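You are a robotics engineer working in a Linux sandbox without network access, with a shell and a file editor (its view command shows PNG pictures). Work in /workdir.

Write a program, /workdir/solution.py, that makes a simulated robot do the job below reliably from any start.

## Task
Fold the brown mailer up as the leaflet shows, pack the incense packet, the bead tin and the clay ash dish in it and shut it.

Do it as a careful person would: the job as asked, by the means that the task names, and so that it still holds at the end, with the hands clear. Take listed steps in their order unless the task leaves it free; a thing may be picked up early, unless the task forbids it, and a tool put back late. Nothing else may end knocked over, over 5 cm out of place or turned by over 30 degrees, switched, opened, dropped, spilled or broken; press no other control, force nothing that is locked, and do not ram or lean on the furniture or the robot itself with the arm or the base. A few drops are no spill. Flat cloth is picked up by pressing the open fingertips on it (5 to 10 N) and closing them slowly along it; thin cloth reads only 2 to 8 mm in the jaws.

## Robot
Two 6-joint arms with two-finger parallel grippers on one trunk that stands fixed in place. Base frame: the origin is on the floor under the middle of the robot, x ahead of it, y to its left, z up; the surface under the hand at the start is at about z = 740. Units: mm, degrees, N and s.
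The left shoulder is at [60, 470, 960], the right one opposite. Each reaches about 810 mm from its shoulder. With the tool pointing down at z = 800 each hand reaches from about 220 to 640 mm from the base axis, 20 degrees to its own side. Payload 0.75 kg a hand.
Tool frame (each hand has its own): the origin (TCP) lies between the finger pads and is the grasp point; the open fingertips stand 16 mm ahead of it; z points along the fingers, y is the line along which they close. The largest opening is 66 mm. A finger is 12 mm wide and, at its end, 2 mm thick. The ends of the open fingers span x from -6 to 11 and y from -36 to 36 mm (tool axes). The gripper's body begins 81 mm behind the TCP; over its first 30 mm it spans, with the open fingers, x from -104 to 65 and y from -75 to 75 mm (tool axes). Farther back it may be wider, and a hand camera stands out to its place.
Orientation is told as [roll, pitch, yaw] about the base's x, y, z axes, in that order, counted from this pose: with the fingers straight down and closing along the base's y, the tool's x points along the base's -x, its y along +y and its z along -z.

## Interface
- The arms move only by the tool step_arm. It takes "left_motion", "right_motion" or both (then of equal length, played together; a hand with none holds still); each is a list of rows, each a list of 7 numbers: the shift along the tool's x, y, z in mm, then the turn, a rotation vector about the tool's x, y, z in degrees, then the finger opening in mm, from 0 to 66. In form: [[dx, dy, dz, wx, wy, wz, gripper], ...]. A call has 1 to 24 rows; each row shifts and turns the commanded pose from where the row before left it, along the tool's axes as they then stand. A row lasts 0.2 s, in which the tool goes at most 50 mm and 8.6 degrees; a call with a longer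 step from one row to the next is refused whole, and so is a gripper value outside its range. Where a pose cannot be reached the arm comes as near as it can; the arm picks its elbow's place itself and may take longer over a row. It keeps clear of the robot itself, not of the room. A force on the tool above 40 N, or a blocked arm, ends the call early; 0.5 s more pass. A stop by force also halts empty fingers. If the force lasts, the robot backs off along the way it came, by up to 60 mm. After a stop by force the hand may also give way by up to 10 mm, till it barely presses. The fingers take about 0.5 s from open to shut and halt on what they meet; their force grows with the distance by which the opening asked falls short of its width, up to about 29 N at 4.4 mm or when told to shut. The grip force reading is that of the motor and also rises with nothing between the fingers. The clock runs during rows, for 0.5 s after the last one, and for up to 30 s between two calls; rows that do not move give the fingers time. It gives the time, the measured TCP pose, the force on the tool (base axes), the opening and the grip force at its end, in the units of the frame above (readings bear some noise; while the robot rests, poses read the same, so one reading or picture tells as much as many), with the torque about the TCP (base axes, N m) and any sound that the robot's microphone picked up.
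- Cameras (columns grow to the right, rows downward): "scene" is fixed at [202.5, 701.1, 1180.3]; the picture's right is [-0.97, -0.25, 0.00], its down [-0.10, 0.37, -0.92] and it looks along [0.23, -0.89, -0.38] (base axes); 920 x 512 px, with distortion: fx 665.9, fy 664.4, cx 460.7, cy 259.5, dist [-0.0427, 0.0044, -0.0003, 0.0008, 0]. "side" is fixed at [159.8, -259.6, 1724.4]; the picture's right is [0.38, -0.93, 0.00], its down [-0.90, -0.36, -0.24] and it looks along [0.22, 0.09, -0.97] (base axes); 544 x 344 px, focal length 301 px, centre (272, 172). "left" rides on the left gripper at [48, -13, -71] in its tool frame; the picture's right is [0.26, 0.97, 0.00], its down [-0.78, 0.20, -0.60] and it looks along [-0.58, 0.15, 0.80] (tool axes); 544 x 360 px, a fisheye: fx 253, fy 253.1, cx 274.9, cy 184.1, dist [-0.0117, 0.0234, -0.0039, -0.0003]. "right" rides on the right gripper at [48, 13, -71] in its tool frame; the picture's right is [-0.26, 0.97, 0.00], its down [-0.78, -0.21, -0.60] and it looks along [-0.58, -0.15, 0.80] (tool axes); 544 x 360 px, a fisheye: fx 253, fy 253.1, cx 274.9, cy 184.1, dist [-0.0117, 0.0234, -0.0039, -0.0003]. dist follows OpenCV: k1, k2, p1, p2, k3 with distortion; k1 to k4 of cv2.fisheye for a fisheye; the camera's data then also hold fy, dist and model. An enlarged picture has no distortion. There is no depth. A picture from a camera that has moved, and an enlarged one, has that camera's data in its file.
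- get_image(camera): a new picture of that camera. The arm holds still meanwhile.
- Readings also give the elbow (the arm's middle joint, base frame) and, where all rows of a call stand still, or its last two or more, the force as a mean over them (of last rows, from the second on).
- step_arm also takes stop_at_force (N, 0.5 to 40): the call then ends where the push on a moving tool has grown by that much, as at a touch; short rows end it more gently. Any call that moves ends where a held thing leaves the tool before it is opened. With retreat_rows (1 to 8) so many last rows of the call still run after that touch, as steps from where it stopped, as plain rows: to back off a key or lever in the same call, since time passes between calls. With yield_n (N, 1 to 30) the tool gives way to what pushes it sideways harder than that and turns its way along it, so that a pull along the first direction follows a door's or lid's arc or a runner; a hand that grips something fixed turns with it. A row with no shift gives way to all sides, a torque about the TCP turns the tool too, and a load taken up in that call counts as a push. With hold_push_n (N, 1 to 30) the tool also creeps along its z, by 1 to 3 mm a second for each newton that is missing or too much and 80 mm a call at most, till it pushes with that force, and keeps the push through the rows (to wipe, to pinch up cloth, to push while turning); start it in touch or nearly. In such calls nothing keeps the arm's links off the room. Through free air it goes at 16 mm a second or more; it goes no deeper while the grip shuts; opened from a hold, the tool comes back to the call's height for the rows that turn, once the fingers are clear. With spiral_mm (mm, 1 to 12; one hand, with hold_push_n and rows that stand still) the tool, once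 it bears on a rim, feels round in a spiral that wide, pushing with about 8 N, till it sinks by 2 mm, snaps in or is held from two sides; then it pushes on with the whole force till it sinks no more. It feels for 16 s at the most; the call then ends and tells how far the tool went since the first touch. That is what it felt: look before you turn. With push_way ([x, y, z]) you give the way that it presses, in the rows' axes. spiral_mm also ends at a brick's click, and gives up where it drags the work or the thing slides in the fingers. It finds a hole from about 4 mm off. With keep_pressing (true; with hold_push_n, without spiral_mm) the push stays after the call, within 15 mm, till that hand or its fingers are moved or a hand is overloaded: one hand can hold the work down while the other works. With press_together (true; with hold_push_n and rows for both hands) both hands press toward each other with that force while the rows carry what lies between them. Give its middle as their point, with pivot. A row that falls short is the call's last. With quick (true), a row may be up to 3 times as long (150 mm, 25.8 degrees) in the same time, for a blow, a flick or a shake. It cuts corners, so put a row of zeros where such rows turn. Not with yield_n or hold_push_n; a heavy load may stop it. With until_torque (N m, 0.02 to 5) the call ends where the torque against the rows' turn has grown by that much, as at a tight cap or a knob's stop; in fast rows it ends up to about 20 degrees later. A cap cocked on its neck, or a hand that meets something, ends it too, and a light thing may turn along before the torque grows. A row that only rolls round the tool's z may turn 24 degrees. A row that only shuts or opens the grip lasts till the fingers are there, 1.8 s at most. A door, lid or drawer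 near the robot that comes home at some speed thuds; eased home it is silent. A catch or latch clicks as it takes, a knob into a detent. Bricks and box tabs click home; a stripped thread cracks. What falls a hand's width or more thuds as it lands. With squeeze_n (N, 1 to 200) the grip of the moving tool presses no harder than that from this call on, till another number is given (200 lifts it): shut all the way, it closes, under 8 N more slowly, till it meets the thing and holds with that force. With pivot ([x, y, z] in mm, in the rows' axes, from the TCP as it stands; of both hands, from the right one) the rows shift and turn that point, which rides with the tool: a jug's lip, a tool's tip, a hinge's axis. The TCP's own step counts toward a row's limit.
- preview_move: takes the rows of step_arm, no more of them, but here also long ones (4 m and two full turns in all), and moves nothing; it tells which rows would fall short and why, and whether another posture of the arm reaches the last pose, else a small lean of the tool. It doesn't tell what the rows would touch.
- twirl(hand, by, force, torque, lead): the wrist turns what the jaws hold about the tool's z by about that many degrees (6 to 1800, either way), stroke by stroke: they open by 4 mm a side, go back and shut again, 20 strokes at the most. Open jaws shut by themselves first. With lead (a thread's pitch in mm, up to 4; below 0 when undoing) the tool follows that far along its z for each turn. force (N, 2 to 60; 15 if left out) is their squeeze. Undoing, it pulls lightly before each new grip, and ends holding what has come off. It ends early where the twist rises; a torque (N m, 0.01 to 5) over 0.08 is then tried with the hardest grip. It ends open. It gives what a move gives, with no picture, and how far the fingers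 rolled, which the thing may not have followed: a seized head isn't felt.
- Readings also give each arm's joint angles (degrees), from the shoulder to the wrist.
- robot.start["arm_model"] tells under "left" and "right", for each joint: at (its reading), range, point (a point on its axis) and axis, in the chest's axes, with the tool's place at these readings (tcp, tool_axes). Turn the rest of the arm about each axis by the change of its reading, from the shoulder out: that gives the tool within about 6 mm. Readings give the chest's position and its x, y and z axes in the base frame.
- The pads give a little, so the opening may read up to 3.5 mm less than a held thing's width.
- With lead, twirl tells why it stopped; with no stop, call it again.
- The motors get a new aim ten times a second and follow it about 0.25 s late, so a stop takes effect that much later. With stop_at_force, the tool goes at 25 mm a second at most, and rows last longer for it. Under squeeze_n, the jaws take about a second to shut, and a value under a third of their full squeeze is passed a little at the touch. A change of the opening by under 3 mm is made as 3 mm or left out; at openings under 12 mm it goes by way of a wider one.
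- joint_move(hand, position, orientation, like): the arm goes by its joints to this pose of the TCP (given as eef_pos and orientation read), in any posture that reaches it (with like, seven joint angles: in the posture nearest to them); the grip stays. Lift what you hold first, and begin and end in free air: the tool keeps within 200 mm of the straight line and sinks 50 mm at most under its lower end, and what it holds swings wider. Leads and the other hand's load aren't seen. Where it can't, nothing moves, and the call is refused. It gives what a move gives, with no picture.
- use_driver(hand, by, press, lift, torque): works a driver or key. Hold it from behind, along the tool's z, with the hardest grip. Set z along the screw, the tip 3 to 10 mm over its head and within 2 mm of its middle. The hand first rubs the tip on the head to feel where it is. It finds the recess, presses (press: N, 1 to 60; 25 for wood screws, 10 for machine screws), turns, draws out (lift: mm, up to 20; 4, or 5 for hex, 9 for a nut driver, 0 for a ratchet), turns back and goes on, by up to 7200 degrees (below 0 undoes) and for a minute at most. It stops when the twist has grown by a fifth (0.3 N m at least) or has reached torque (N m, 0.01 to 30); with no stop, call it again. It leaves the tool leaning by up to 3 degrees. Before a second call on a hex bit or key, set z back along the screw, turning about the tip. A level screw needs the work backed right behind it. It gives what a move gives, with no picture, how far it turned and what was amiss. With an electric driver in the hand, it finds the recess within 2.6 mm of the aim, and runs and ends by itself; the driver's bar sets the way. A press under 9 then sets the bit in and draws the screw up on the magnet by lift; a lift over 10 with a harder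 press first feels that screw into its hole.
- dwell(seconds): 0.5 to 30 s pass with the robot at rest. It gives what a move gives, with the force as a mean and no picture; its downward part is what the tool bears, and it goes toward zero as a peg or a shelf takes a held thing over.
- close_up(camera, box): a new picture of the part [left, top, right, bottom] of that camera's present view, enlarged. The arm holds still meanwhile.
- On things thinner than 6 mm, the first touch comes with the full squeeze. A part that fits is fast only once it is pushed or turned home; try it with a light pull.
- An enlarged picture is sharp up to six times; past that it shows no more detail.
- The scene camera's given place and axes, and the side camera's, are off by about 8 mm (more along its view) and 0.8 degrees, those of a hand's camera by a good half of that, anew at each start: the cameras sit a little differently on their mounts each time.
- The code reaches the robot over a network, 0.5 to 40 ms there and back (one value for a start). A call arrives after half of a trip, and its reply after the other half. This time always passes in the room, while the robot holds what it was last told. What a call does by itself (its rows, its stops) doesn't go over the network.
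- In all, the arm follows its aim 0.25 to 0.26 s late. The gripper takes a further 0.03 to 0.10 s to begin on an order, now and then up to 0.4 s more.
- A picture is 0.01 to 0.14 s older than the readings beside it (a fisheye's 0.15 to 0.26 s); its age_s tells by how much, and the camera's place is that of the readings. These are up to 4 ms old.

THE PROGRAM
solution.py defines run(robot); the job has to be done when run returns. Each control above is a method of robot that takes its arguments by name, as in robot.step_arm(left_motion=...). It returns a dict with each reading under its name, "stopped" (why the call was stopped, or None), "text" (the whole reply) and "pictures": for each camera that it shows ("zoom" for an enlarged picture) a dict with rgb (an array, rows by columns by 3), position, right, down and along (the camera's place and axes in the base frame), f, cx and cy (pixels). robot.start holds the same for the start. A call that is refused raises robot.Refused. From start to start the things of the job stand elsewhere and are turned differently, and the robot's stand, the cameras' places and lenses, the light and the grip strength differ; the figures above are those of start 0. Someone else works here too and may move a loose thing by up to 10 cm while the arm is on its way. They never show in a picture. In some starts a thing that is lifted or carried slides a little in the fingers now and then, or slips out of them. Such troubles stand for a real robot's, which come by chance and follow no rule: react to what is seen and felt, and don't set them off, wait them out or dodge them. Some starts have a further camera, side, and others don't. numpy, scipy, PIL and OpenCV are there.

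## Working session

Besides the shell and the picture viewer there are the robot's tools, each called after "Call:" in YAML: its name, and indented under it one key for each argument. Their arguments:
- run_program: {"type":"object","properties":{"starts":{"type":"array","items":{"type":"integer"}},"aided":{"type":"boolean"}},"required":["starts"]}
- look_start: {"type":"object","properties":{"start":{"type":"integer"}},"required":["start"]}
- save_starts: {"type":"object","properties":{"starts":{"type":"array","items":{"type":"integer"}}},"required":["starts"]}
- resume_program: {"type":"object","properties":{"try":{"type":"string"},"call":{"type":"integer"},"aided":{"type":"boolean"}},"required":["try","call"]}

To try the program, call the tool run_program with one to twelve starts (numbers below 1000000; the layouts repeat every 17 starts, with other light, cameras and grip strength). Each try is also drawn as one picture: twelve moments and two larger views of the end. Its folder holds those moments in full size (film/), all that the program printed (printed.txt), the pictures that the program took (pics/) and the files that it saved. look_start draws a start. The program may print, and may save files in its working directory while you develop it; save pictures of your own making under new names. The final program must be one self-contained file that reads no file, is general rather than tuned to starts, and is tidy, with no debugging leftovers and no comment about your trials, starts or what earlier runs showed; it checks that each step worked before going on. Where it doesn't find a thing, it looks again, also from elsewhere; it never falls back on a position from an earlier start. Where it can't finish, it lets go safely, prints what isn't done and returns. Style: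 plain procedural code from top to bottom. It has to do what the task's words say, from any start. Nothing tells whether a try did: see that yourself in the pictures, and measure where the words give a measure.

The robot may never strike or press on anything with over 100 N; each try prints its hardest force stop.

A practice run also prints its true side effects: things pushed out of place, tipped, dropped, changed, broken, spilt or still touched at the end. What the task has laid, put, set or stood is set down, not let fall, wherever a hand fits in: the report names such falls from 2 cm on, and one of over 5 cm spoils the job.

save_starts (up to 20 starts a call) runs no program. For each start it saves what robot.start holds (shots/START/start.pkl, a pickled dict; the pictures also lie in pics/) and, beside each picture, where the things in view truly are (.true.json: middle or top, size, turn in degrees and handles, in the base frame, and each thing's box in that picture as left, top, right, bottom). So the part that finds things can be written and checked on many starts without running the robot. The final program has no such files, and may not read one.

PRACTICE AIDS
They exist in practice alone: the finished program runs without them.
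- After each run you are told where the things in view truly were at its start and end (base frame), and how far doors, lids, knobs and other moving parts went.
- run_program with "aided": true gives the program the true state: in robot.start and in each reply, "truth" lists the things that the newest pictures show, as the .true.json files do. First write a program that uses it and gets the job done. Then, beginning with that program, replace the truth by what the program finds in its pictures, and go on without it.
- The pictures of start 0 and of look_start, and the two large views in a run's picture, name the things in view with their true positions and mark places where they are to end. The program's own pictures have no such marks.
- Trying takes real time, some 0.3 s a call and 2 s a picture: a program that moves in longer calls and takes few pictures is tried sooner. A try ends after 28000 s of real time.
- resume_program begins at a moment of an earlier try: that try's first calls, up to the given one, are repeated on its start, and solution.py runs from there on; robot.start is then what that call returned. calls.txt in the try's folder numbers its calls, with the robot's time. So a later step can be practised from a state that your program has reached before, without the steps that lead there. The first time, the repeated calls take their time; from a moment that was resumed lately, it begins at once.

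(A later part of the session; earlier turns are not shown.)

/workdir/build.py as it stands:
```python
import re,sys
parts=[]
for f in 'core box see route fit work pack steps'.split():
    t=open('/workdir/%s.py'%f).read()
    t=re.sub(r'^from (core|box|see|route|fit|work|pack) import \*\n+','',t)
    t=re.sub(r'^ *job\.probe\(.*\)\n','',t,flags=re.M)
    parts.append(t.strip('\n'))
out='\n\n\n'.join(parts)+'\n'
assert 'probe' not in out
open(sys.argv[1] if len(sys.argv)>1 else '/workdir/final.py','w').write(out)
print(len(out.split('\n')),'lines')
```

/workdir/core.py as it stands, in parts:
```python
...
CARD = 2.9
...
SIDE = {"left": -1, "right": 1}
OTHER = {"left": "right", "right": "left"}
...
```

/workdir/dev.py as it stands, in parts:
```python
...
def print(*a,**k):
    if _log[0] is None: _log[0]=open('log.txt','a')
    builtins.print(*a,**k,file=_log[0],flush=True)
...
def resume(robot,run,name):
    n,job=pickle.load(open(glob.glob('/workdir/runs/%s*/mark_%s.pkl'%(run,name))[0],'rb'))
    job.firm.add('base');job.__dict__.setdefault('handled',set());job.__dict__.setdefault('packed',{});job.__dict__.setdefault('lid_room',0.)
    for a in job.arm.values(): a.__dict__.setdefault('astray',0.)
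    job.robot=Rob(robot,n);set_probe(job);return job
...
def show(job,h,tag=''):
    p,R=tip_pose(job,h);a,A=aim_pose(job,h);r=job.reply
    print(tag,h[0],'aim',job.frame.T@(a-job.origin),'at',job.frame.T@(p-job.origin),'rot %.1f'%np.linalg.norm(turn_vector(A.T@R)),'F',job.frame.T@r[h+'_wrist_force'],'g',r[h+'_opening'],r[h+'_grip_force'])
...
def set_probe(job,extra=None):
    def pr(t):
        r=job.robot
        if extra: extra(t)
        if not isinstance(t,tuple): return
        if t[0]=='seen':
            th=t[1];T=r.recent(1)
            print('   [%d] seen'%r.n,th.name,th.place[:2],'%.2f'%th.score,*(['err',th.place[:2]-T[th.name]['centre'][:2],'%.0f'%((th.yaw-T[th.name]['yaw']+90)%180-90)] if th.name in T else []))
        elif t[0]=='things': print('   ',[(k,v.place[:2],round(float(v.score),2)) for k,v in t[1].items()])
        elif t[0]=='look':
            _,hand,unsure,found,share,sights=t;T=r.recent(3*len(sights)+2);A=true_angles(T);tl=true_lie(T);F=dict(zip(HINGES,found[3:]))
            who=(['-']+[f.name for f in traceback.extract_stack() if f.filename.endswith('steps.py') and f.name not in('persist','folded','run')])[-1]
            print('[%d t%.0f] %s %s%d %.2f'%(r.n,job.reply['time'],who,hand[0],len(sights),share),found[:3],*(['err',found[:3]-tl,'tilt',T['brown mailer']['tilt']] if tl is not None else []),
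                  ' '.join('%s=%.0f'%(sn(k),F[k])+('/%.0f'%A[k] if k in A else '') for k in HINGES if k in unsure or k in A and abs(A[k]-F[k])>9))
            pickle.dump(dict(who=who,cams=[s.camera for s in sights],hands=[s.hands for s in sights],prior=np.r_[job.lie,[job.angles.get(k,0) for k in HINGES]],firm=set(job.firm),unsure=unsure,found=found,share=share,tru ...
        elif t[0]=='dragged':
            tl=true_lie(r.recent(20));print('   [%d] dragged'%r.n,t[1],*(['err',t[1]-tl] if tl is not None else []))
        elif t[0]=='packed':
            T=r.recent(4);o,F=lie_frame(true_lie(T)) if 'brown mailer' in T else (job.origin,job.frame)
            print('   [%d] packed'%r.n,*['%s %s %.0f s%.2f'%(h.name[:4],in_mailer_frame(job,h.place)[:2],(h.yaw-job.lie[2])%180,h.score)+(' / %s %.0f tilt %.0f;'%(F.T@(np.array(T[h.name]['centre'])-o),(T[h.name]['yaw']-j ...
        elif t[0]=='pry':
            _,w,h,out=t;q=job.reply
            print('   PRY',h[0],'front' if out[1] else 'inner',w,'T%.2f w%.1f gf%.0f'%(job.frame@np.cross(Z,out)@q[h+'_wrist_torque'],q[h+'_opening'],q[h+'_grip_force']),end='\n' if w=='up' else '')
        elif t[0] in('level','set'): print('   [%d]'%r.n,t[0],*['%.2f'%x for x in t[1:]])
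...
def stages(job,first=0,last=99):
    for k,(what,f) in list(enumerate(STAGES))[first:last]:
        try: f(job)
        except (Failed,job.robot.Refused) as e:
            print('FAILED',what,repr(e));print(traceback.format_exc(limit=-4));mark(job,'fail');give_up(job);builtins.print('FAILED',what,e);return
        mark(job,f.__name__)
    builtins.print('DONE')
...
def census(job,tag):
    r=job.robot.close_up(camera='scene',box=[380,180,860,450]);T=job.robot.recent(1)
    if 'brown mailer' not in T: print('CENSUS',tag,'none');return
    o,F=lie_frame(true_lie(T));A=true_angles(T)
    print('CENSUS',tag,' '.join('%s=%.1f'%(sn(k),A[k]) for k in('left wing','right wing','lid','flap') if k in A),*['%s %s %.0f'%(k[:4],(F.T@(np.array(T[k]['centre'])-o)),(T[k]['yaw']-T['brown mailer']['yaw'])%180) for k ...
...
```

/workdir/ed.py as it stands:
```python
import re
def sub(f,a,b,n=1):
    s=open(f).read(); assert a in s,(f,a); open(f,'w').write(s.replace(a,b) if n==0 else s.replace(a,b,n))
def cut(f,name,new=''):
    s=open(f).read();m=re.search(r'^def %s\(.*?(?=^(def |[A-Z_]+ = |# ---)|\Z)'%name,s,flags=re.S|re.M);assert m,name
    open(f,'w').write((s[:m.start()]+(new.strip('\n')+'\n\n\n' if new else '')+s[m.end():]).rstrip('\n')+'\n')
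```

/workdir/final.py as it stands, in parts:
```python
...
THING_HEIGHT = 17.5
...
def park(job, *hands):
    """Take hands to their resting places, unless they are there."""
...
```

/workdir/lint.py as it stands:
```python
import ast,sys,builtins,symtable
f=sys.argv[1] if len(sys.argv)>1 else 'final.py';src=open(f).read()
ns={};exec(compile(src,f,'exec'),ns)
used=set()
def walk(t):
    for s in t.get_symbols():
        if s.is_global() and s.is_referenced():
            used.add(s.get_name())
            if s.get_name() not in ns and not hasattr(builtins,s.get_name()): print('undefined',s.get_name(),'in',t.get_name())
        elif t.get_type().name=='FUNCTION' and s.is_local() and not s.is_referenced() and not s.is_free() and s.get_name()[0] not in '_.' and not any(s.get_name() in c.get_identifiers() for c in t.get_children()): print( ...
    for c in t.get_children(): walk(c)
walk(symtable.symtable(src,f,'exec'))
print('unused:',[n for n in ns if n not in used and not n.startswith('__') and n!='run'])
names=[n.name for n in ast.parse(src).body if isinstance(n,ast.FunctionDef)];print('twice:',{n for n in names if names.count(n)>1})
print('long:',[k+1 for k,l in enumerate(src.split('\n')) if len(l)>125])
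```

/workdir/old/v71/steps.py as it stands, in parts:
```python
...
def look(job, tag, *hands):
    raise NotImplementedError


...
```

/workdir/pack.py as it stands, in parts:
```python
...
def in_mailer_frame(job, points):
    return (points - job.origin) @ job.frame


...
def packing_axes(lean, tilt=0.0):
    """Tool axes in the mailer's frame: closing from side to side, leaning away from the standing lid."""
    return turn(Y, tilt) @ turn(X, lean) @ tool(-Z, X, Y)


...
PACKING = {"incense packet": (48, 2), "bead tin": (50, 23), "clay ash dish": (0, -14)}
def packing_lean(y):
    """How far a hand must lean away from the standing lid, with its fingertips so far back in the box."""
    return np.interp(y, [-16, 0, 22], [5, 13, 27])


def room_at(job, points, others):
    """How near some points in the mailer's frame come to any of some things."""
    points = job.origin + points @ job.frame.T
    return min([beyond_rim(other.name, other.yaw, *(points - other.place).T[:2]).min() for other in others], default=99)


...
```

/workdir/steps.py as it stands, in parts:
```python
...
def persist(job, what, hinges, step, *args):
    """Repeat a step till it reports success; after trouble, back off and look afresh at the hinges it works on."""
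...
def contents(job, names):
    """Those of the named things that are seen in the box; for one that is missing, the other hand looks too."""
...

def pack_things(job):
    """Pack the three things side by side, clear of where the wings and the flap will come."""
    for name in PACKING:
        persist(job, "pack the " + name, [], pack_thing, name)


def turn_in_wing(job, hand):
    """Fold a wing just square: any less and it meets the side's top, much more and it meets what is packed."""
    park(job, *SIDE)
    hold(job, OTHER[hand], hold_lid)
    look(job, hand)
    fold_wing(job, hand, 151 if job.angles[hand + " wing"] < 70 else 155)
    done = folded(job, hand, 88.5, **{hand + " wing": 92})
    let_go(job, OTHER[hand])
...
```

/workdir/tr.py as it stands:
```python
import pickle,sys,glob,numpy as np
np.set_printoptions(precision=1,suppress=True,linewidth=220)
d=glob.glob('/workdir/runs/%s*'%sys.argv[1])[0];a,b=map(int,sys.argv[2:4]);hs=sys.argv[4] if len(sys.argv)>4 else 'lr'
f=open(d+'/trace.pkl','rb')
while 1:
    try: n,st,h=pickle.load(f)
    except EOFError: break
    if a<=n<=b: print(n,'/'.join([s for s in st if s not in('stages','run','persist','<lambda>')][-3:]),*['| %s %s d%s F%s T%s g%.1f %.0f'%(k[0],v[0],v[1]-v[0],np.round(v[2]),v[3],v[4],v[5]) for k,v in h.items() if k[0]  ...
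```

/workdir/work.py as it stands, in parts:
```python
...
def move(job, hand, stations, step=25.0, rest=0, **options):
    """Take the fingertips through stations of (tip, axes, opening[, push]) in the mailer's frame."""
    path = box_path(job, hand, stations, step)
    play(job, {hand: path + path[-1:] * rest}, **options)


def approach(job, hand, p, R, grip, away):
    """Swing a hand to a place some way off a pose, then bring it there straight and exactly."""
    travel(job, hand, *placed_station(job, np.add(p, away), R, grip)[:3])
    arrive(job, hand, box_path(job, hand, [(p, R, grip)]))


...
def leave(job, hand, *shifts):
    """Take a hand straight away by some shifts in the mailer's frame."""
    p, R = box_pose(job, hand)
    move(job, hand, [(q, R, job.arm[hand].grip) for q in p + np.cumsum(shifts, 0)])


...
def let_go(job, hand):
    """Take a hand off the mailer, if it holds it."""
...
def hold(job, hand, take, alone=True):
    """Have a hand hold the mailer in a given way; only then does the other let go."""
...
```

```bash
cd /workdir && python3 - <<'E'
from PIL import Image, ImageDraw
names=['496_left','511_left','532_left','546_left','572_left','649_left']
M=Image.new('RGB',(460*3,340*2))
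for k,n in enumerate(names):
    im=Image.open('runs/093_start4028/pics/%s.png'%n).convert('RGB').point(lambda v:255*(v/255)**0.7).crop((170,25,400,195)).resize((460,340),Image.LANCZOS)
    ImageDraw.Draw(im).text((4,4),n,fill=(255,255,0))
    M.paste(im,(460*(k%3),340*(k//3)))
M.save('fail_4028b.png')
E
cat see.py | sed -n 1,106p | grep -n "def \|SIZES\|THING" ; grep -n "def beyond_rim" -A10 see.py; grep -h "packed" runs/086_*/log.txt runs/089*/log.txt | grep clay | cut -c1-260
```

```text
9:def from_above(camera, image, points):
15:def search_blank(camera, near=None):
37:SIZES = {"incense packet": (70, 44), "bead tin": (50, 50), "clay ash dish": (49, 49)}
38:THING_HEIGHT = 17.5
41:def ramp(value, low, high):
45:def colours(camera):
58:def beyond_rim(name, yaw, x, y):
60:    (length, width), u, v = SIZES[name], x * cos(yaw) + y * sin(yaw), y * cos(yaw) - x * sin(yaw)
64:def stencil(name, yaw, cell, inner, outer):
72:def match_thing(camera, tints, name, points, yaws):
75:    top = {tint: from_above(camera, image, points + THING_HEIGHT * Z) for tint, image in tints.items()}
84:        foot = np.minimum(from_above(camera, body, points + THING_HEIGHT * Z), from_above(camera, body, points))
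96:def patch(centre, reach, cell):
101:def spot_thing(camera, name, points):
106:    return SimpleNamespace(name=name, place=place, yaw=yaw, score=score, width=SIZES[name][1])
58:def beyond_rim(name, yaw, x, y):
59-    """How far outside a thing's rim some points lie, given from its middle."""
60-    (length, width), u, v = SIZES[name], x * cos(yaw) + y * sin(yaw), y * cos(yaw) - x * sin(yaw)
61-    return np.hypot(u, v) - width / 2 if length == width else np.maximum(np.abs(u) - length / 2, np.abs(v) - width / 2)
62-
63-
64-def stencil(name, yaw, cell, inner, outer):
65-    """Weights that average a map over the band that lies so many mm outside a thing's rim."""
66-    steps = cell * np.arange(-int(58 / cell), int(58 / cell) + 1)
67-    rim = beyond_rim(name, yaw, steps[:, None], steps)
68-    band = ramp(rim, inner - cell / 2, inner + cell / 2) * ramp(rim, outer + cell / 2, outer - cell / 2)
   [507] packed ince [-45.1   5.5] 83 s0.82 / [-45.1   6.2  12. ] 83 tilt 0; bead [48.7 24.6] 91 s0.87 / [47.6 24.8 12. ] 78 tilt 0; clay [ 15.2 -13.8] 91 s0.84 / [ 14.2 -13.8  11. ] 35 tilt 0;
   [502] packed ince [-45.1   5.3] 83 s0.81 / [-46.1   6.2  12. ] 83 tilt 0; bead [50.6 26.8] 91 s0.92 / [48.5 26.9 12. ] 166 tilt 0; clay [ 13.2 -12.8] 91 s0.85 / [ 11.2 -13.8  11. ] 79 tilt 0;
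   [506] packed ince [-46.1   7.5] 85 s0.85 / [-47.1   8.2  12. ] 84 tilt 0; bead [50.8 25.5] 91 s0.87 / [49.6 25.9 12. ] 147 tilt 0; clay [ 17.1 -11.8] 91 s0.87 / [ 14.2 -11.8  11. ] 180 tilt 0;
   [518] packed ince [-51.   8.] 84 s0.83 / [-51.   8.  12.] 85 tilt 0; bead [51. 25.] 90 s0.91 / [51. 25. 12.] 113 tilt 0; clay [ 12. -12.] 90 s0.85 / [ 11. -13.  11.] 164 tilt 0;
   [507] packed ince [-50.1   6.6] 81 s0.79 / [-50.   8.  12.] 80 tilt 0; bead [48.8 23.4] 90 s0.92 / [48. 24. 12.] 110 tilt 0; clay [  6.1 -10. ] 90 s0.86 / [  5. -11.  11.] 172 tilt 0;
   [496] packed ince [-49.    1.1] 85 s0.80 / [-50.   1.  12.] 85 tilt 0; bead [49.6 23.9] 91 s0.92 / [48. 23. 12.] 179 tilt 0; clay [ 10.3 -13.8] 91 s0.83 / [  9. -16.  11.] 165 tilt 0;
   [504] packed ince [-48.1   6.2] 83 s0.85 / [-50.   6.  12.] 84 tilt 0; bead [48.6 22.8] 91 s0.86 / [47. 22. 12.] 64 tilt 0; clay [ 11.2 -11.8] 91 s0.88 / [  8. -14.  11.] 171 tilt 0;
   [473] packed ince [-57.1   7.3] 85 s0.73 / [-58.   8.  12.] 84 tilt 0; bead [48.7 23.6] 91 s0.92 / [48. 23. 12.] 165 tilt 0; clay [  2.2 -15. ] 91 s0.79 / [  1. -16.  11.] 126 tilt 0;
   [502] packed ince [-52.   -1.7] 92 s0.72 / [-54.   -2.9  12. ] 92 tilt 0; bead [49.7 25.6] 91 s0.92 / [47.6 25.8 12. ] 153 tilt 0; clay [  9.2 -11.9] 91 s0.83 / [  7.2 -12.9  11. ] 179 tilt 0;
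   [500] packed ince [-51.    3.5] 85 s0.86 / [-52.   4.  12.] 86 tilt 0; bead [49.8 23.5] 91 s0.93 / [49. 24. 12.] 73 tilt 0; clay [ 6.1 -9.9] 91 s0.87 / [  5. -11.  11.] 172 tilt 0;
   [509] packed ince [-50.   -1.3] 89 s0.73 / [-51.  -2.  12.] 88 tilt 0; bead [48.9 22.3] 90 s0.86 / [47. 23. 12.] 148 tilt 0; clay [ 14.1 -13.9] 90 s0.84 / [ 12. -15.  11.] 176 tilt 0;
```

View /workdir/fail_4028b.png

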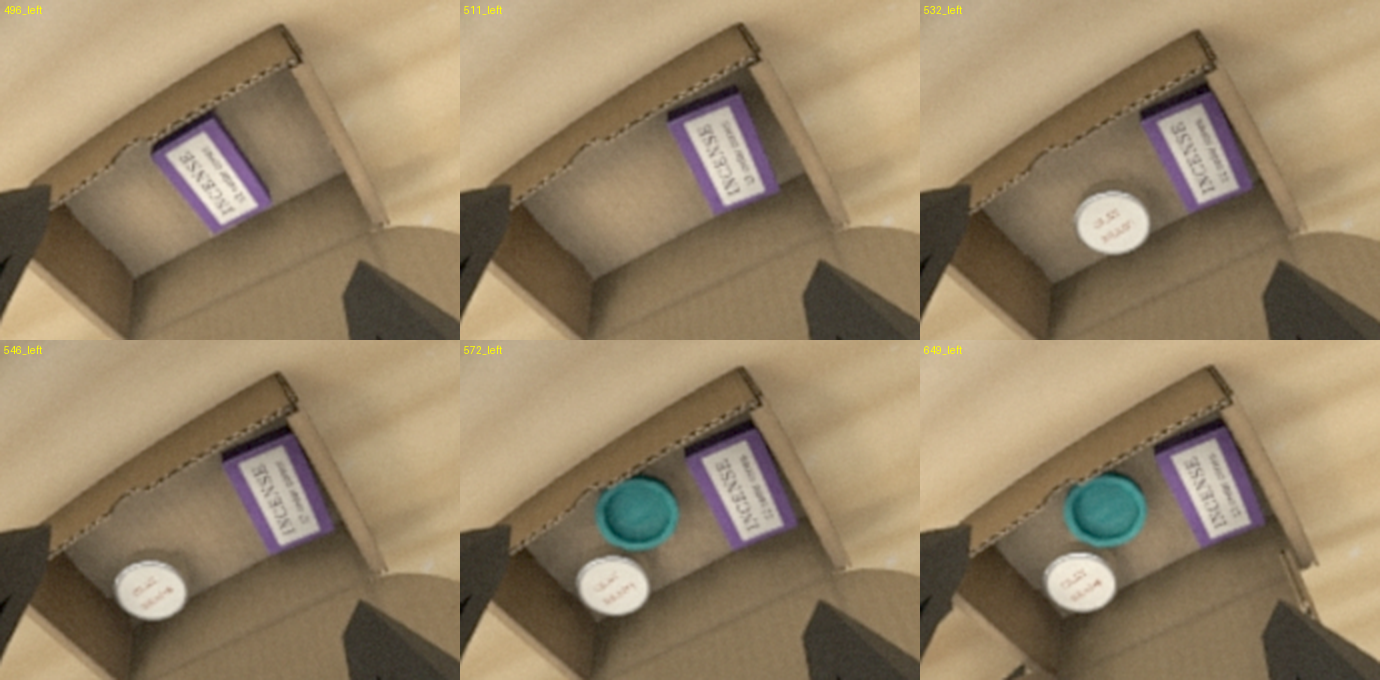

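```bash
cd /workdir && f=$(grep -l "\[473\] packed" runs/086_*/log.txt); echo $f; grep "packed\|CENSUS\|== mark pack\|== mark fold_w\|!!" $f | cut -c1-230; cp pack.py steps.py work.py core.py old/ 2>/dev/null; python3 - <<'E'
from ed import *
s=open('pack.py').read()
s+='''

def under_wing(job, thing):
    """How far a packed thing reaches into the place where a wing of the lid comes down."""
    x = np.sign(in_mailer_frame(job, thing.place)[0]) * 77.5
    return -room_at(job, np.array([[x, y, 0] for y in range(-28, 17, 4)]), [thing])


def draw_in(job, thing, by):
    """Draw a thing back from its end of the box, with shut fingertips pressed lightly on its top."""
    place = in_mailer_frame(job, thing.place)
    out = np.sign(place[0]) * X
    hand, R = "left" if out[0] > 0 else "right", packing_axes(packing_lean(place[1]))
    p = np.array([place[0], place[1], CARD + THING_HEIGHT + 1]) - (thing.width / 2 - 12) * out
    approach(job, hand, p + 6 * Z, R, 0, -85 * R[:, 2])
    move(job, hand, [(p, R, 0), (p, R, 0, -4 * Z), (p - by * out, R, 0, -4 * Z - 2 * out)], step=3, rest=1)
    job.probe("drawn")
    leave(job, hand, 8 * Z, -85 * R[:, 2])
'''
open('pack.py','w').write(s)
cut('steps.py','pack_things','''
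def pack_things(job):
    """Pack the three things side by side, clear of where the wings and the flap will come."""
    for name in PACKING:
        persist(job, "pack the " + name, [], pack_thing, name)
    for _ in range(3):
        thing = max(job.packed.values(), key=lambda thing: under_wing(job, thing))
        if under_wing(job, thing) < 0:
            break
        park(job, *SIDE)
        draw_in(job, thing, under_wing(job, thing) + 5)
        job.packed = job.packed | contents(job, list(PACKING))
''')
E
```

```text
runs/086_start2015/log.txt
   [400] packed ince [-15.    0.8] 91 s0.74 / [-14.   1.  12.] 91 tilt 0;
   [415] packed ince [-46.1   4.3] 83 s0.76 / [-46.   5.  12.] 84 tilt 0;
   [435] packed ince [-46.1   4.3] 83 s0.77 / [-46.   6.  12.] 83 tilt 0; bead [14.6 22.2] 91 s0.92 / [15. 23. 12.] 164 tilt 0;
   [448] packed ince [-58.1   6.6] 83 s0.73 / [-58.   8.  12.] 83 tilt 0; bead [47.8 23.4] 90 s0.92 / [49. 23. 12.] 164 tilt 0;
   [473] packed ince [-57.1   7.3] 85 s0.73 / [-58.   8.  12.] 84 tilt 0; bead [48.7 23.6] 91 s0.92 / [48. 23. 12.] 165 tilt 0; clay [  2.2 -15. ] 91 s0.79 / [  1. -16.  11.] 126 tilt 0;
== mark pack_things call 473 t 911.2 cpu 48
== mark fold_wings call 532 t 1029.9 cpu 52
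CENSUS pre lw=93.1 rw=92.4 lid=0.9 ince [-57.5   8.   12. ] 83 bead [48.8 23.6 12. ] 164 clay [  1.8 -15.9  11. ] 125
!! [603] Not yet done: shut the lid
!! [632] Not yet done: shut the lid
!! [661] Not yet done: shut the lid
CENSUS end lw=90.7 ince [-53.5   8.2  12. ] 82 bead [47.8 23.5 12. ] 164 clay [  0.8 -16.   11. ] 125
```

```bash
cd /workdir && python3 - <<'E'
from ed import *
cut('steps.py','pack_things','''
def clear_ends(job):
    """Draw back whatever has come to lie where a wing would land on it and keep the lid ajar."""
    for _ in range(3):
        thing = max(job.packed.values(), key=lambda thing: under_wing(job, thing))
        if under_wing(job, thing) < 0:
            return
        park(job, *SIDE)
        draw_in(job, thing, under_wing(job, thing) + 5)
        job.packed |= contents(job, list(PACKING))


def pack_things(job):
    """Pack the three things side by side, clear of where the wings and the flap will come."""
    for name in PACKING:
        persist(job, "pack the " + name, [], pack_thing, name)
    clear_ends(job)
''')
E
cat > solution.py <<'E'
import sys; sys.path.insert(0,'/workdir')
from dev import *
def run(robot):
    job=resume(robot,'086_start2015','pack_things')
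    job.packed=contents(job,list(PACKING))
    print({k:round(under_wing(job,t),1) for k,t in job.packed.items()})
    def extra(t):
        if t=='drawn':
            for h in SIDE: show(job,h,'drawn')
            census(job,'drawn')
    set_probe(job,extra)
    clear_ends(job)
    print({k:round(under_wing(job,t),1) for k,t in job.packed.items()})
    census(job,'end')
E
```

```text
(no output)
```

Call:
resume_program:
  try: "086_start2015"
  call: 473
  aided: true

```text
start 2015: the program ran to its end; ended at 1010 s after 54 calls; force stops 0; side effects: none; picture: runs/095_start2015/film.png
truly, at the start (base frame, mm): brown mailer middle [321.0, -183.0, 741.0], turned -74.0 degrees; incense packet middle [480.0, -411.0, 749.0], turned -39.0 degrees; brown mailer inside top [325.0, -182.0, 743.0], turned -74.0 degrees; bead tin middle [422.0, 132.0, 749.0], turned 165.0 degrees; clay ash dish middle [571.0, -312.0, 748.0], turned -9.0 degrees; brown mailer left back ear middle [369.0, -50.0, 741.0], turned to 0.0 degrees (shut 90.0, open 0.0); brown mailer left wall top middle [276.0, -30.0, 741.0], turned to 0.0 degrees (shut 90.0, open 0.0); brown mailer left outer wall middle [285.0, -63.0, 741.0], turned to -0.0 degrees (shut 90.0, open 0.0); brown mailer left inner wall middle [266.0, 3.0, 741.0], turned to 0.0 degrees (shut 90.0, open 0.0); brown mailer left lid wing middle [454.0, -34.0, 741.0], turned to 0.0 degrees (shut 90.0, open 0.0); clay bough middle [425.0, -555.0, 784.0], turned 0.0 degrees; brown mailer back wall middle [403.0, -159.0, 741.0], turned to -0.0 degrees (shut 90.0, open 0.0); brown mailer left front ear middle [208.0, -98.0, 741.0], turned to -0.0 degrees (shut 90.0, open 0.0); clay trunk middle [370.0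, -613.0, 810.0], turned -90.0 degrees; clay wreath middle [467.0, -613.0, 809.0], turned 0.0 degrees; brown mailer lid middle [483.0, -135.0, 741.0], turned to -0.0 degrees (shut 90.0, open 0.0)
truly, at the end (base frame, mm): brown mailer middle [366.0, 6.0, 741.0], turned -89.0 degrees; incense packet middle [371.0, 55.0, 752.0], turned -6.0 degrees; brown mailer inside top [370.0, 6.0, 743.0], turned -89.0 degrees; bead tin middle [391.0, -42.0, 752.0], turned 75.0 degrees; clay ash dish middle [350.0, 4.0, 751.0], turned 36.0 degrees; brown mailer left lid wing middle [420.0, 111.0, 857.0], turned to 0.6 degrees (shut 90.0, open 0.0); brown mailer left wall top middle [365.0, 96.0, 805.0], turned to 81.5 degrees (shut 90.0, open 0.0); brown mailer tuck flap middle [422.0, 6.0, 937.0], turned to -0.1 degrees (shut 90.0, open 0.0); brown mailer left front ear middle [334.0, 95.0, 772.0], turned to 89.5 degrees (shut 90.0, open 0.0); brown mailer left outer wall middle [365.0, 99.0, 773.0], turned to 89.6 degrees (shut 90.0, open 0.0); brown mailer left inner wall middle [365.0, 92.0, 775.0], turned to 97.8 degrees (shut 90.0, open 0.0); brown mailer left back ear middle [395.0, 96.0, 772.0], turned to 89.5 degrees (shut 90.0, open 0.0); brown mailer lid middle [421.0, 6.0, 857.0], turned to -0.0 degrees (shut 90.0, open 0.0); brown mailer front wall middle [312.0, 5.0, 773.0], turned to 89.5 degrees (shut 90.0, open 0.0); brown mailer back wall middle [420.0, 6.0, 773.0], turned to 89.4 degrees (shut 90.0, open 0.0); brown mailer right wall top middle [367.0, -85.0, 805.0], turned to 82.9 degrees (shut 90.0, open 0.0)
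truly, parts that move: brown mailer left back ear turns from 90 (shut) to 0 (open) degrees: 0 at the start, -29.6 to 147.3 on the way, 89.5 at the end; brown mailer left wall top turns from 90 (shut) to 0 (open) degrees: 0 at the start, -0.7 to 98.8 on the way, 81.5 at the end; brown mailer left outer wall turns from 90 (shut) to 0 (open) degrees: -0 at the start, -0.2 to 90.4 on the way, 89.6 at the end; brown mailer left inner wall turns from 90 (shut) to 0 (open) degrees: 0 at the start, 0 to 110 on the way, 97.8 at the end; brown mailer left lid wing turns from 90 (shut) to 0 (open) degrees: 0 at the start, 0 to 1 on the way, 0.6 at the end; brown mailer back wall turns from 90 (shut) to 0 (open) degrees: -0 at the start, -0.1 to 92.5 on the way, 89.4 at the end; brown mailer left front ear turns from 90 (shut) to 0 (open) degrees: -0 at the start, -43.5 to 146.6 on the way, 89.5 at the end; brown mailer lid turns from 90 (shut) to 0 (open) degrees: -0 at the start, -0 to 0.5 on the way, -0 at the end
```

```bash
cd /workdir && cp cand_092.py solution.py; cut -c1-240 runs/095_start2015/log.txt; python3 tr.py 095 473 520 r | grep draw_in
```

```text
[477 t916] contents l2 0.94 [371.3  30.  -90.6] err [-2.7  1.  -0.6] tilt 0 
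   [477] packed ince [-58.1   7.4] 83 s0.73 / [-58.   8.  12.] 84 tilt 0; bead [48.7 24.5] 91 s0.93 / [48. 23. 12.] 165 tilt 0; clay [  2.2 -14. ] 91 s0.79 / [  1. -16.  11.] 126 tilt 0;
{'incense packet': np.float64(5.5), 'bead tin': np.float64(-5.0), 'clay ash dish': np.float64(-50.9)}
drawn l aim [-269.4  -74.1  239.7] at [-269.7  -72.4  242.7] rot 0.7 F [ 0.4  0.  -0.8] g 65.9 0.1
drawn r aim [-37.6   7.4  21.4] at [-43.    7.5  21.6] rot 1.4 F [-8.1  0.5 17.2] g 0.0 16.3
CENSUS drawn lw=0.6 lid=0.1 ince [-57.   8.  12.] 83 bead [48. 23. 12.] 164 clay [  1. -16.  11.] 125
[494 t951] contents l2 0.94 [364.6  14.5 -90. ] err [-2.4  0.5 -0. ] tilt 0 
   [494] packed ince [-57.   7.] 84 s0.69 / [-57.   8.  12.] 83 tilt 0; bead [48. 23.] 90 s0.92 / [48. 24. 12.] 164 tilt 0; clay [  2. -15.] 90 s0.83 / [  1. -16.  11.] 126 tilt 0;
drawn l aim [-286.1  -64.2  240.6] at [-286.4  -62.8  243.1] rot 0.5 F [ 0.5 -0.1 -0.9] g 65.9 0.1
drawn r aim [-37.6   7.   21.4] at [-37.4   5.3  22. ] rot 0.5 F [-7.7  3.2  3.8] g 0.0 16.1
CENSUS drawn lw=0.6 lid=0.0 ince [-54.9   8.   12. ] 82 bead [47.4 24.2 12. ] 164 clay [  0.7 -16.   11. ] 125
[510 t980] contents l2 0.96 [363.3   8.2 -90. ] err [-2.7  1.2 -1. ] tilt 0 
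   [510] packed ince [-53.   6.] 84 s0.77 / [-53.9   7.9  12. ] 83 tilt 0; bead [49. 24.] 90 s0.92 / [47.4 24.2 12. ] 165 tilt 0; clay [  2. -15.] 90 s0.81 / [  0.7 -16.   11. ] 126 tilt 0;
drawn l aim [-290.8  -63.4  239.1] at [-291.9  -64.1  239.6] rot 0.3 F [ 1.6  1.2 -0.4] g 65.9 0.0
drawn r aim [-37.2   6.   21.4] at [-36.2   3.9  21.9] rot 0.3 F [-7.3  1.5  3.1] g 0.0 16.5
CENSUS drawn lw=0.6 lid=-0.0 ince [-49.9   6.9  12. ] 83 bead [48.4 24.2 12. ] 164 clay [  1.7 -16.   11. ] 125
[526 t1010] contents l2 0.95 [363.1   6.6 -89.8] err [-2.9  0.6 -0.8] tilt 0 
   [526] packed ince [-48.    5.1] 84 s0.80 / [-48.9   5.9  12. ] 84 tilt 0; bead [49.1 23.9] 90 s0.92 / [48.4 24.2 12. ] 165 tilt 0; clay [  2. -14.] 90 s0.81 / [  1.7 -16.   11. ] 126 tilt 0;
{'incense packet': np.float64(-3.8), 'bead tin': np.float64(-4.5), 'clay ash dish': np.float64(-51.1)}
CENSUS end lw=0.6 lid=-0.0 flap=-0.1 ince [-48.9   5.9  12. ] 83 bead [48.4 24.2 12. ] 164 clay [  1.7 -16.   11. ] 125
```

```bash
cd /workdir && python3 - <<'E'
from ed import *
cut('pack.py','draw_in','''
def draw_in(job, hand, place, by):
    """Draw a thing back from the hand's own end of the box, with shut fingertips pressed lightly on its top."""
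    out, R = SIDE[hand] * X, packing_axes(packing_lean(place[1]))
    p = np.array([place[0], place[1], CARD + THING_HEIGHT + 2]) - 12 * out
    approach(job, hand, p + 6 * Z, R, 0, -85 * R[:, 2])
    move(job, hand, [(p, R, 0), (p, R, 0, -4 * Z), (p - by * out, R, 0, -4 * Z - 2 * out)], step=3, rest=1)
    job.probe("drawn")
    leave(job, hand, 8 * Z, -85 * R[:, 2])
''')
cut('steps.py','clear_ends','''
def clear_ends(job):
    """Draw back whatever has come to lie where a wing would land on it and keep the lid ajar."""
    for thing in contents(job, list(PACKING)).values():
        excess, place = under_wing(job, thing), in_mailer_frame(job, thing.place)
        if excess > 0:
            hand = "right" if place[0] > 0 else "left"
            park(job, *SIDE)
            look(job, OTHER[hand])
            hold(job, OTHER[hand], hold_side_top)
            look(job, hand)
            draw_in(job, hand, place, excess + 5)
            let_go(job, OTHER[hand])
            return False
    return True
''')
sub('steps.py','''    clear_ends(job)
''','''    persist(job, "leave room for the wings", [], clear_ends)
''')
E
cat > solution.py <<'E'
import sys; sys.path.insert(0,'/workdir')
from dev import *
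def run(robot):
    job=resume(robot,'086_start2015','pack_things')
    def extra(t):
        if t=='drawn':
            for h in SIDE: show(job,h,'drawn')
            census(job,'drawn')
    set_probe(job,extra)
    persist(job, "leave room for the wings", [], clear_ends)
    census(job,'mid')
    stages(job,6,99)
    census(job,'end')
E
```

```text
(no output)
```

Call:
resume_program:
  try: "086_start2015"
  call: 473
  aided: true

```text
start 2015: the program ran to its end; ended at 1211 s after 178 calls; force stops 0; side effects: none; picture: runs/096_start2015/film.png
truly, at the start (base frame, mm): brown mailer middle [321.0, -183.0, 741.0], turned -74.0 degrees; incense packet middle [480.0, -411.0, 749.0], turned -39.0 degrees; brown mailer inside top [325.0, -182.0, 743.0], turned -74.0 degrees; bead tin middle [422.0, 132.0, 749.0], turned 165.0 degrees; clay ash dish middle [571.0, -312.0, 748.0], turned -9.0 degrees; brown mailer left back ear middle [369.0, -50.0, 741.0], turned to 0.0 degrees (shut 90.0, open 0.0); brown mailer left wall top middle [276.0, -30.0, 741.0], turned to 0.0 degrees (shut 90.0, open 0.0); brown mailer left outer wall middle [285.0, -63.0, 741.0], turned to -0.0 degrees (shut 90.0, open 0.0); brown mailer left inner wall middle [266.0, 3.0, 741.0], turned to 0.0 degrees (shut 90.0, open 0.0); brown mailer left lid wing middle [454.0, -34.0, 741.0], turned to 0.0 degrees (shut 90.0, open 0.0); clay bough middle [425.0, -555.0, 784.0], turned 0.0 degrees; brown mailer back wall middle [403.0, -159.0, 741.0], turned to -0.0 degrees (shut 90.0, open 0.0); brown mailer left front ear middle [208.0, -98.0, 741.0], turned to -0.0 degrees (shut 90.0, open 0.0); clay trunk middle [370.0, -613.0, 810.0], turned -90.0 degrees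; clay wreath middle [467.0, -613.0, 809.0], turned 0.0 degrees; brown mailer lid middle [483.0, -135.0, 741.0], turned to -0.0 degrees (shut 90.0, open 0.0)
truly, at the end (base frame, mm): brown mailer middle [383.0, 29.0, 741.0], turned -93.0 degrees; incense packet middle [393.0, 79.0, 752.0], turned -10.0 degrees; brown mailer inside top [387.0, 29.0, 743.0], turned -93.0 degrees; bead tin middle [404.0, -20.0, 752.0], turned 71.0 degrees; clay ash dish middle [367.0, 29.0, 751.0], turned 32.0 degrees; brown mailer left wall top middle [389.0, 120.0, 805.0], turned to 81.6 degrees (shut 90.0, open 0.0); brown mailer left outer wall middle [389.0, 123.0, 773.0], turned to 89.6 degrees (shut 90.0, open 0.0); brown mailer left inner wall middle [388.0, 116.0, 775.0], turned to 97.6 degrees (shut 90.0, open 0.0); brown mailer left lid wing middle [389.0, 110.0, 779.0], turned to 92.1 degrees (shut 90.0, open 0.0); folded teal t-shirt middle [385.0, 500.0, 771.0], turned -89.0 degrees; brown mailer right wall top middle [378.0, -61.0, 805.0], turned to 83.3 degrees (shut 90.0, open 0.0); folded teal t-shirt middle [390.0, 507.0, 750.0], turned -91.0 degrees; brown mailer right outer wall middle [378.0, -64.0, 773.0], turned to 89.6 degrees (shut 90.0, open 0.0); brown mailer right inner wall middle [379.0, -57.0, 774.0], turned to 96.0 degrees (shut 90.0, open 0.0); brown mailer right lid wing middle [380.0, -51.0, 779.0], turned to 92.6 degrees (shut 90.0, open 0.0); brown mailer lid middle [384.0, 29.0, 802.0], turned to 91.4 degrees (shut 90.0, open 0.0)
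truly, parts that move: brown mailer left back ear turns from 90 (shut) to 0 (open) degrees: 0 at the start, 0 to 89.5 on the way, 89.5 at the end; brown mailer left wall top turns from 90 (shut) to 0 (open) degrees: 0 at the start, 0 to 81.6 on the way, 81.6 at the end; brown mailer left outer wall turns from 90 (shut) to 0 (open) degrees: -0 at the start, -0 to 89.6 on the way, 89.6 at the end; brown mailer left inner wall turns from 90 (shut) to 0 (open) degrees: 0 at the start, 0 to 97.8 on the way, 97.6 at the end; brown mailer left lid wing turns from 90 (shut) to 0 (open) degrees: 0 at the start, 0 to 155.2 on the way, 92.1 at the end; brown mailer back wall turns from 90 (shut) to 0 (open) degrees: -0 at the start, -0 to 91.2 on the way, 91.1 at the end; brown mailer left front ear turns from 90 (shut) to 0 (open) degrees: -0 at the start, -0 to 89.5 on the way, 89.5 at the end; brown mailer lid turns from 90 (shut) to 0 (open) degrees: -0 at the start, -2.8 to 91.4 on the way, 91.4 at the end
Not yet done: leave room for the wings
DONE
```

```bash
cd /workdir && cp cand_092.py solution.py; grep -v "^LID\|^      " runs/096_start2015/log.txt | cut -c1-200; python3 tr.py 096 473 530 l | grep draw_in
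```

```text
[477 t916] contents l2 0.92 [371.1  29.9 -90.7] err [-2.9  0.9 -0.7] tilt 0 
   [477] packed ince [-58.1   8.3] 83 s0.72 / [-58.   8.  12.] 84 tilt 0; bead [47.7 24.5] 91 s0.93 / [48. 23. 12.] 165 tilt 0; clay [  2.2 -14. ] 91 s0.81 / [  1. -16.  11.] 126 tilt 0;
[482 t925] clear_ends r2 0.88 [371.1  28.9 -90.1] err [-2.9 -0.1 -0.1] tilt 0 
   [488] level 0.17
[492 t938] clear_ends l2 0.93 [371.2  29.2 -90.7] err [-2.8  0.2 -0.7] tilt 0 
drawn l aim [-35.5   8.3  22.4] at [-37.    5.5  22.7] rot 0.6 F [-4.2 -1.9  3.1] g 0.0 16.7
drawn r aim [89.4 -5.3 71.5] at [89.7 -5.6 71.6] rot 0.3 F [ 1.2  1.  17. ] g 61.8 0.7
CENSUS drawn  ince [-49.   6.  12.] 82 bead [48. 23. 12.] 164 clay [  1. -16.  11.] 125
!! [502] Not yet done: leave room for the wings
[507 t965] contents l2 0.94 [370.7  29.8 -90.9] err [-2.3  0.8 -0.9] tilt 0 
   [507] packed ince [-49.1   5.2] 83 s0.77 / [-50.   7.  12.] 83 tilt 0; bead [48.6 22.8] 91 s0.91 / [48. 24. 12.] 165 tilt 0; clay [  2.2 -15. ] 91 s0.82 / [  1. -16.  11.] 126 tilt 0;
CENSUS mid lw=0.6 lid=0.0 flap=-0.1 ince [-50.   7.  12.] 82 bead [48. 24. 12.] 164 clay [  1. -16.  11.] 125
[520 t984] turn_in_wing l2 0.96 [373.7  24.7 -91.6] err [-3.3  0.7 -0.6] tilt 0 
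[537 t1022] turn_in_wing l2 0.93 [372.6  23.3 -90.6] err [-3.4  0.3 -0.6] tilt 0 lw=95/92
[550 t1043] turn_in_wing r2 0.86 [375.2  27.2 -89.9] err [-2.8  0.2  0.1] tilt 0 
[566 t1081] turn_in_wing r2 0.88 [375.4  28.  -90.1] err [-2.6 -0.  -0.1] tilt 0 rw=95/93
== mark fold_wings call 567 t 1083.9 cpu 7
[572 t1092] steady r2 0.88 [375.1  28.1 -90.2] err [-1.9  0.1 -0.2] tilt 0 
   [577] level 0.08
[581 t1104] steady l2 0.92 [375.7  27.9 -90.6] err [-2.3 -0.1 -0.6] tilt 0 
[597 t1142] turn_in_flap l2 0.96 [380.9  30.1 -93.1] err [-2.1  0.1 -0.1] tilt 0 flap=57/53
CENSUS pre lw=92.1 rw=92.6 lid=1.3 flap=53.3 ince [-49.4   6.4  12. ] 82 bead [48.8 23.6 12. ] 164 clay [  1.8 -15.9  12. ] 125
[649 t1207] shut_lid l2 0.95 [381.1  30.  -93.5] err [-1.9  1.  -0.5] tilt 0 lid=92/91 flap=108/88
== mark shut call 650 t 1211.5 cpu 11
CENSUS end lw=92.1 ince [-50.5   7.4  12. ] 83 bead [47.8 23.5 12. ] 164 clay [  0.8 -16.   11. ] 125
493 draw_in/approach/travel | l [-46.1 -18.4 109.1] d[-0.8 -1.3  0.1] F[-3. -2.  0.] T[-0.  -0.1  0.1] g0.0 17
494 draw_in/approach/arrive | l [-46.2   2.3  29.8] d[ 2.   1.5 -0.6] F[-3. -2.  1.] T[-0.  -0.   0.1] g0.0 16
495 draw_in/approach/arrive | l [-44.8   7.7  29.3] d[ 0.2  1.1 -0.3] F[-2. -1.  1.] T[-0.  0. -0.] g0.0 17
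496 draw_in/approach/arrive | l [-44.7   9.2  29.2] d[ 0.2 -0.2 -0. ] F[-3. -1.  0.] T[-0.  0. -0.] g0.0 16
497 draw_in/approach/arrive | l [-44.7   9.5  29.3] d[ 0.1 -0.1 -0. ] F[-2. -1.  1.] T[-0.1 -0.  -0. ] g0.0 16
498 draw_in/move | l [-35.5   8.3  22.4] d[-1.5 -2.8  0.3] F[-4. -2.  3.] T[0. 0. 0.] g0.0 17
500 draw_in/leave/move | l [-35.5 -18.4 111.1] d[-1.9 -0.6 -0.2] F[ 0.  0. -2.] T[0. 0. 0.] g0.0 17
```

```bash
cd /workdir && cat > solution.py <<'E'
import sys; sys.path.insert(0,'/workdir')
from dev import *
def run(robot):
    job=resume(robot,'086_start2015','pack_things')
    left=[1]
    def uw(job,thing):
        if thing.name=='bead tin' and left: left.pop(); return 2.
        return -9
    steps.under_wing=uw
    def extra(t):
        if t=='drawn':
            for h in SIDE: show(job,h,'drawn')
            census(job,'drawn')
    set_probe(job,extra)
    persist(job, "leave room for the wings", [], clear_ends)
    census(job,'end')
E
```

```text
(no output)
```

Call:
resume_program:
  try: "086_start2015"
  call: 473
  aided: true

```text
start 2015: the program ran to its end; ended at 965 s after 36 calls; force stops 0; side effects: none; picture: runs/097_start2015/film.png
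truly, at the start (base frame, mm): brown mailer middle [321.0, -183.0, 741.0], turned -74.0 degrees; incense packet middle [480.0, -411.0, 749.0], turned -39.0 degrees; brown mailer inside top [325.0, -182.0, 743.0], turned -74.0 degrees; bead tin middle [422.0, 132.0, 749.0], turned 165.0 degrees; clay ash dish middle [571.0, -312.0, 748.0], turned -9.0 degrees; brown mailer left back ear middle [369.0, -50.0, 741.0], turned to 0.0 degrees (shut 90.0, open 0.0); brown mailer left wall top middle [276.0, -30.0, 741.0], turned to 0.0 degrees (shut 90.0, open 0.0); brown mailer left outer wall middle [285.0, -63.0, 741.0], turned to -0.0 degrees (shut 90.0, open 0.0); brown mailer left inner wall middle [266.0, 3.0, 741.0], turned to 0.0 degrees (shut 90.0, open 0.0); brown mailer left lid wing middle [454.0, -34.0, 741.0], turned to 0.0 degrees (shut 90.0, open 0.0); clay bough middle [425.0, -555.0, 784.0], turned 0.0 degrees; brown mailer back wall middle [403.0, -159.0, 741.0], turned to -0.0 degrees (shut 90.0, open 0.0); brown mailer left front ear middle [208.0, -98.0, 741.0], turned to -0.0 degrees (shut 90.0, open 0.0); clay trunk middle [370.0, -613.0, 810.0], turned -90.0 degrees; clay wreath middle [467.0, -613.0, 809.0], turned 0.0 degrees; brown mailer lid middle [483.0, -135.0, 741.0], turned to -0.0 degrees (shut 90.0, open 0.0)
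truly, at the end (base frame, mm): brown mailer middle [374.0, 28.0, 741.0], turned -90.0 degrees; incense packet middle [383.0, 86.0, 752.0], turned -7.0 degrees; brown mailer inside top [378.0, 28.0, 743.0], turned -90.0 degrees; bead tin middle [396.0, -12.0, 752.0], turned 74.0 degrees; clay ash dish middle [358.0, 27.0, 751.0], turned 35.0 degrees; brown mailer left lid wing middle [430.0, 133.0, 857.0], turned to -1.0 degrees (shut 90.0, open 0.0); brown mailer left wall top middle [375.0, 118.0, 805.0], turned to 81.6 degrees (shut 90.0, open 0.0); brown mailer tuck flap middle [430.0, 28.0, 937.0], turned to -0.1 degrees (shut 90.0, open 0.0); brown mailer left outer wall middle [375.0, 121.0, 773.0], turned to 89.6 degrees (shut 90.0, open 0.0); brown mailer left inner wall middle [375.0, 114.0, 775.0], turned to 97.7 degrees (shut 90.0, open 0.0); brown mailer left back ear middle [405.0, 118.0, 772.0], turned to 89.5 degrees (shut 90.0, open 0.0); brown mailer lid middle [430.0, 28.0, 857.0], turned to 0.0 degrees (shut 90.0, open 0.0); brown mailer front wall middle [320.0, 28.0, 773.0], turned to 89.5 degrees (shut 90.0, open 0.0); brown mailer back wall middle [429.0, 28.0, 773.0], turned to 89.4 degrees (shut 90.0, open 0.0); brown mailer right wall top middle [374.0, -62.0, 805.0], turned to 83.0 degrees (shut 90.0, open 0.0); brown mailer right lid wing middle [429.0, -78.0, 857.0], turned to 0.8 degrees (shut 90.0, open 0.0)
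truly, parts that move: brown mailer left back ear turns from 90 (shut) to 0 (open) degrees: 0 at the start, 0 to 90.1 on the way, 89.5 at the end; brown mailer left wall top turns from 90 (shut) to 0 (open) degrees: 0 at the start, 0 to 81.6 on the way, 81.6 at the end; brown mailer left outer wall turns from 90 (shut) to 0 (open) degrees: -0 at the start, -0 to 90.4 on the way, 89.6 at the end; brown mailer left inner wall turns from 90 (shut) to 0 (open) degrees: 0 at the start, 0 to 97.8 on the way, 97.7 at the end; brown mailer left lid wing turns from 90 (shut) to 0 (open) degrees: 0 at the start, -1 to 0.6 on the way, -1 at the end; brown mailer back wall turns from 90 (shut) to 0 (open) degrees: -0 at the start, -0 to 89.4 on the way, 89.4 at the end; brown mailer left front ear turns from 90 (shut) to 0 (open) degrees: -0 at the start, -0 to 90.1 on the way, 89.5 at the end; brown mailer lid turns from 90 (shut) to 0 (open) degrees: -0 at the start, -0 to 0.1 on the way, 0 at the end
Not yet done: leave room for the wings
```

```bash
cd /workdir && cut -c1-170 runs/097_start2015/log.txt; python3 build.py solution.py && python3 lint.py | grep -v local; cp solution.py cand_098.py; diff cand_092.py solution.py; md5sum solution.py
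```

```text
[477 t916] contents l2 0.92 [371.1  29.9 -90.7] err [-2.9  0.9 -0.7] tilt 0 
   [477] packed ince [-58.1   8.3] 83 s0.72 / [-58.   8.  12.] 84 tilt 0; bead [47.7 24.5] 91 s0.93 / [48. 23. 12.] 165 tilt 0; clay [  2.2 -14. ] 91 s0.81 / [  1. -16.  
[482 t925] clear_ends l2 0.92 [370.9  29.1 -90.8] err [-3.1  0.1 -0.8] tilt 0 
   [488] level 0.03
[492 t938] clear_ends r2 0.85 [371.5  28.9 -90.4] err [-2.5 -0.1 -0.4] tilt 0 
drawn l aim [-89.2  -5.9  71.5] at [-88.1  -5.4  71.6] rot 0.8 F [-3.3 -2.6 16.3] g 62.4 0.7
drawn r aim [28.7 24.5 22.4] at [28.3 21.9 23. ] rot 0.3 F [ 5.1 -0.9  4.1] g 0.0 16.0
CENSUS drawn lw=-1.0 ince [-58.   8.  12.] 82 bead [40. 21. 12.] 164 clay [  1. -16.  11.] 125
!! [502] Not yet done: leave room for the wings
[508 t965] contents l2 0.93 [371.4  28.7 -90.8] err [-2.6  0.7 -0.8] tilt 0 
   [508] packed ince [-58.1   7.2] 83 s0.73 / [-58.   9.  12.] 84 tilt 0; bead [40.7 21.6] 91 s0.89 / [40. 22. 12.] 165 tilt 0; clay [  2.2 -15. ] 91 s0.82 / [  1. -16.  
CENSUS end lw=-1.0 lid=0.0 flap=-0.1 ince [-58.   9.  12.] 83 bead [40. 22. 12.] 164 clay [  1. -16.  11.] 125
2213 lines
unused: []
twice: set()
long: []
1855a1856,1870
> def under_wing(job, thing):
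>     """How far a packed thing reaches into the place where a wing of the lid comes down."""
>     x = np.sign(in_mailer_frame(job, thing.place)[0]) * 77.5
>     return -room_at(job, np.array([[x, y, 0] for y in range(-28, 17, 4)]), [thing])
> 
> 
> def draw_in(job, hand, place, by):
>     """Draw a thing back from the hand's own end of the box, with shut fingertips pressed lightly on its top."""
>     out, R = SIDE[hand] * X, packing_axes(packing_lean(place[1]))
>     p = np.array([place[0], place[1], CARD + THING_HEIGHT + 2]) - 12 * out
>     approach(job, hand, p + 6 * Z, R, 0, -85 * R[:, 2])
>     move(job, hand, [(p, R, 0), (p, R, 0, -4 * Z), (p - by * out, R, 0, -4 * Z - 2 * out)], step=3, rest=1)
>     leave(job, hand, 8 * Z, -85 * R[:, 2])
> 
> 
2070a2086,2101
> def clear_ends(job):
>     """Draw back whatever has come to lie where a wing would land on it and keep the lid ajar."""
>     for thing in contents(job, list(PACKING)).values():
>         excess, place = under_wing(job, thing), in_mailer_frame(job, thing.place)
>         if excess > 0:
>             hand = "right" if place[0] > 0 else "left"
>             park(job, *SIDE)
>             look(job, OTHER[hand])
>             hold(job, OTHER[hand], hold_side_top)
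>             look(job, hand)
>             draw_in(job, hand, place, excess + 5)
>             let_go(job, OTHER[hand])
>             return False
>     return True
> 
> 
2074a2106
>     persist(job, "leave room for the wings", [], clear_ends)
938f75c7afc18305f910d7661aedd439  solution.py
```

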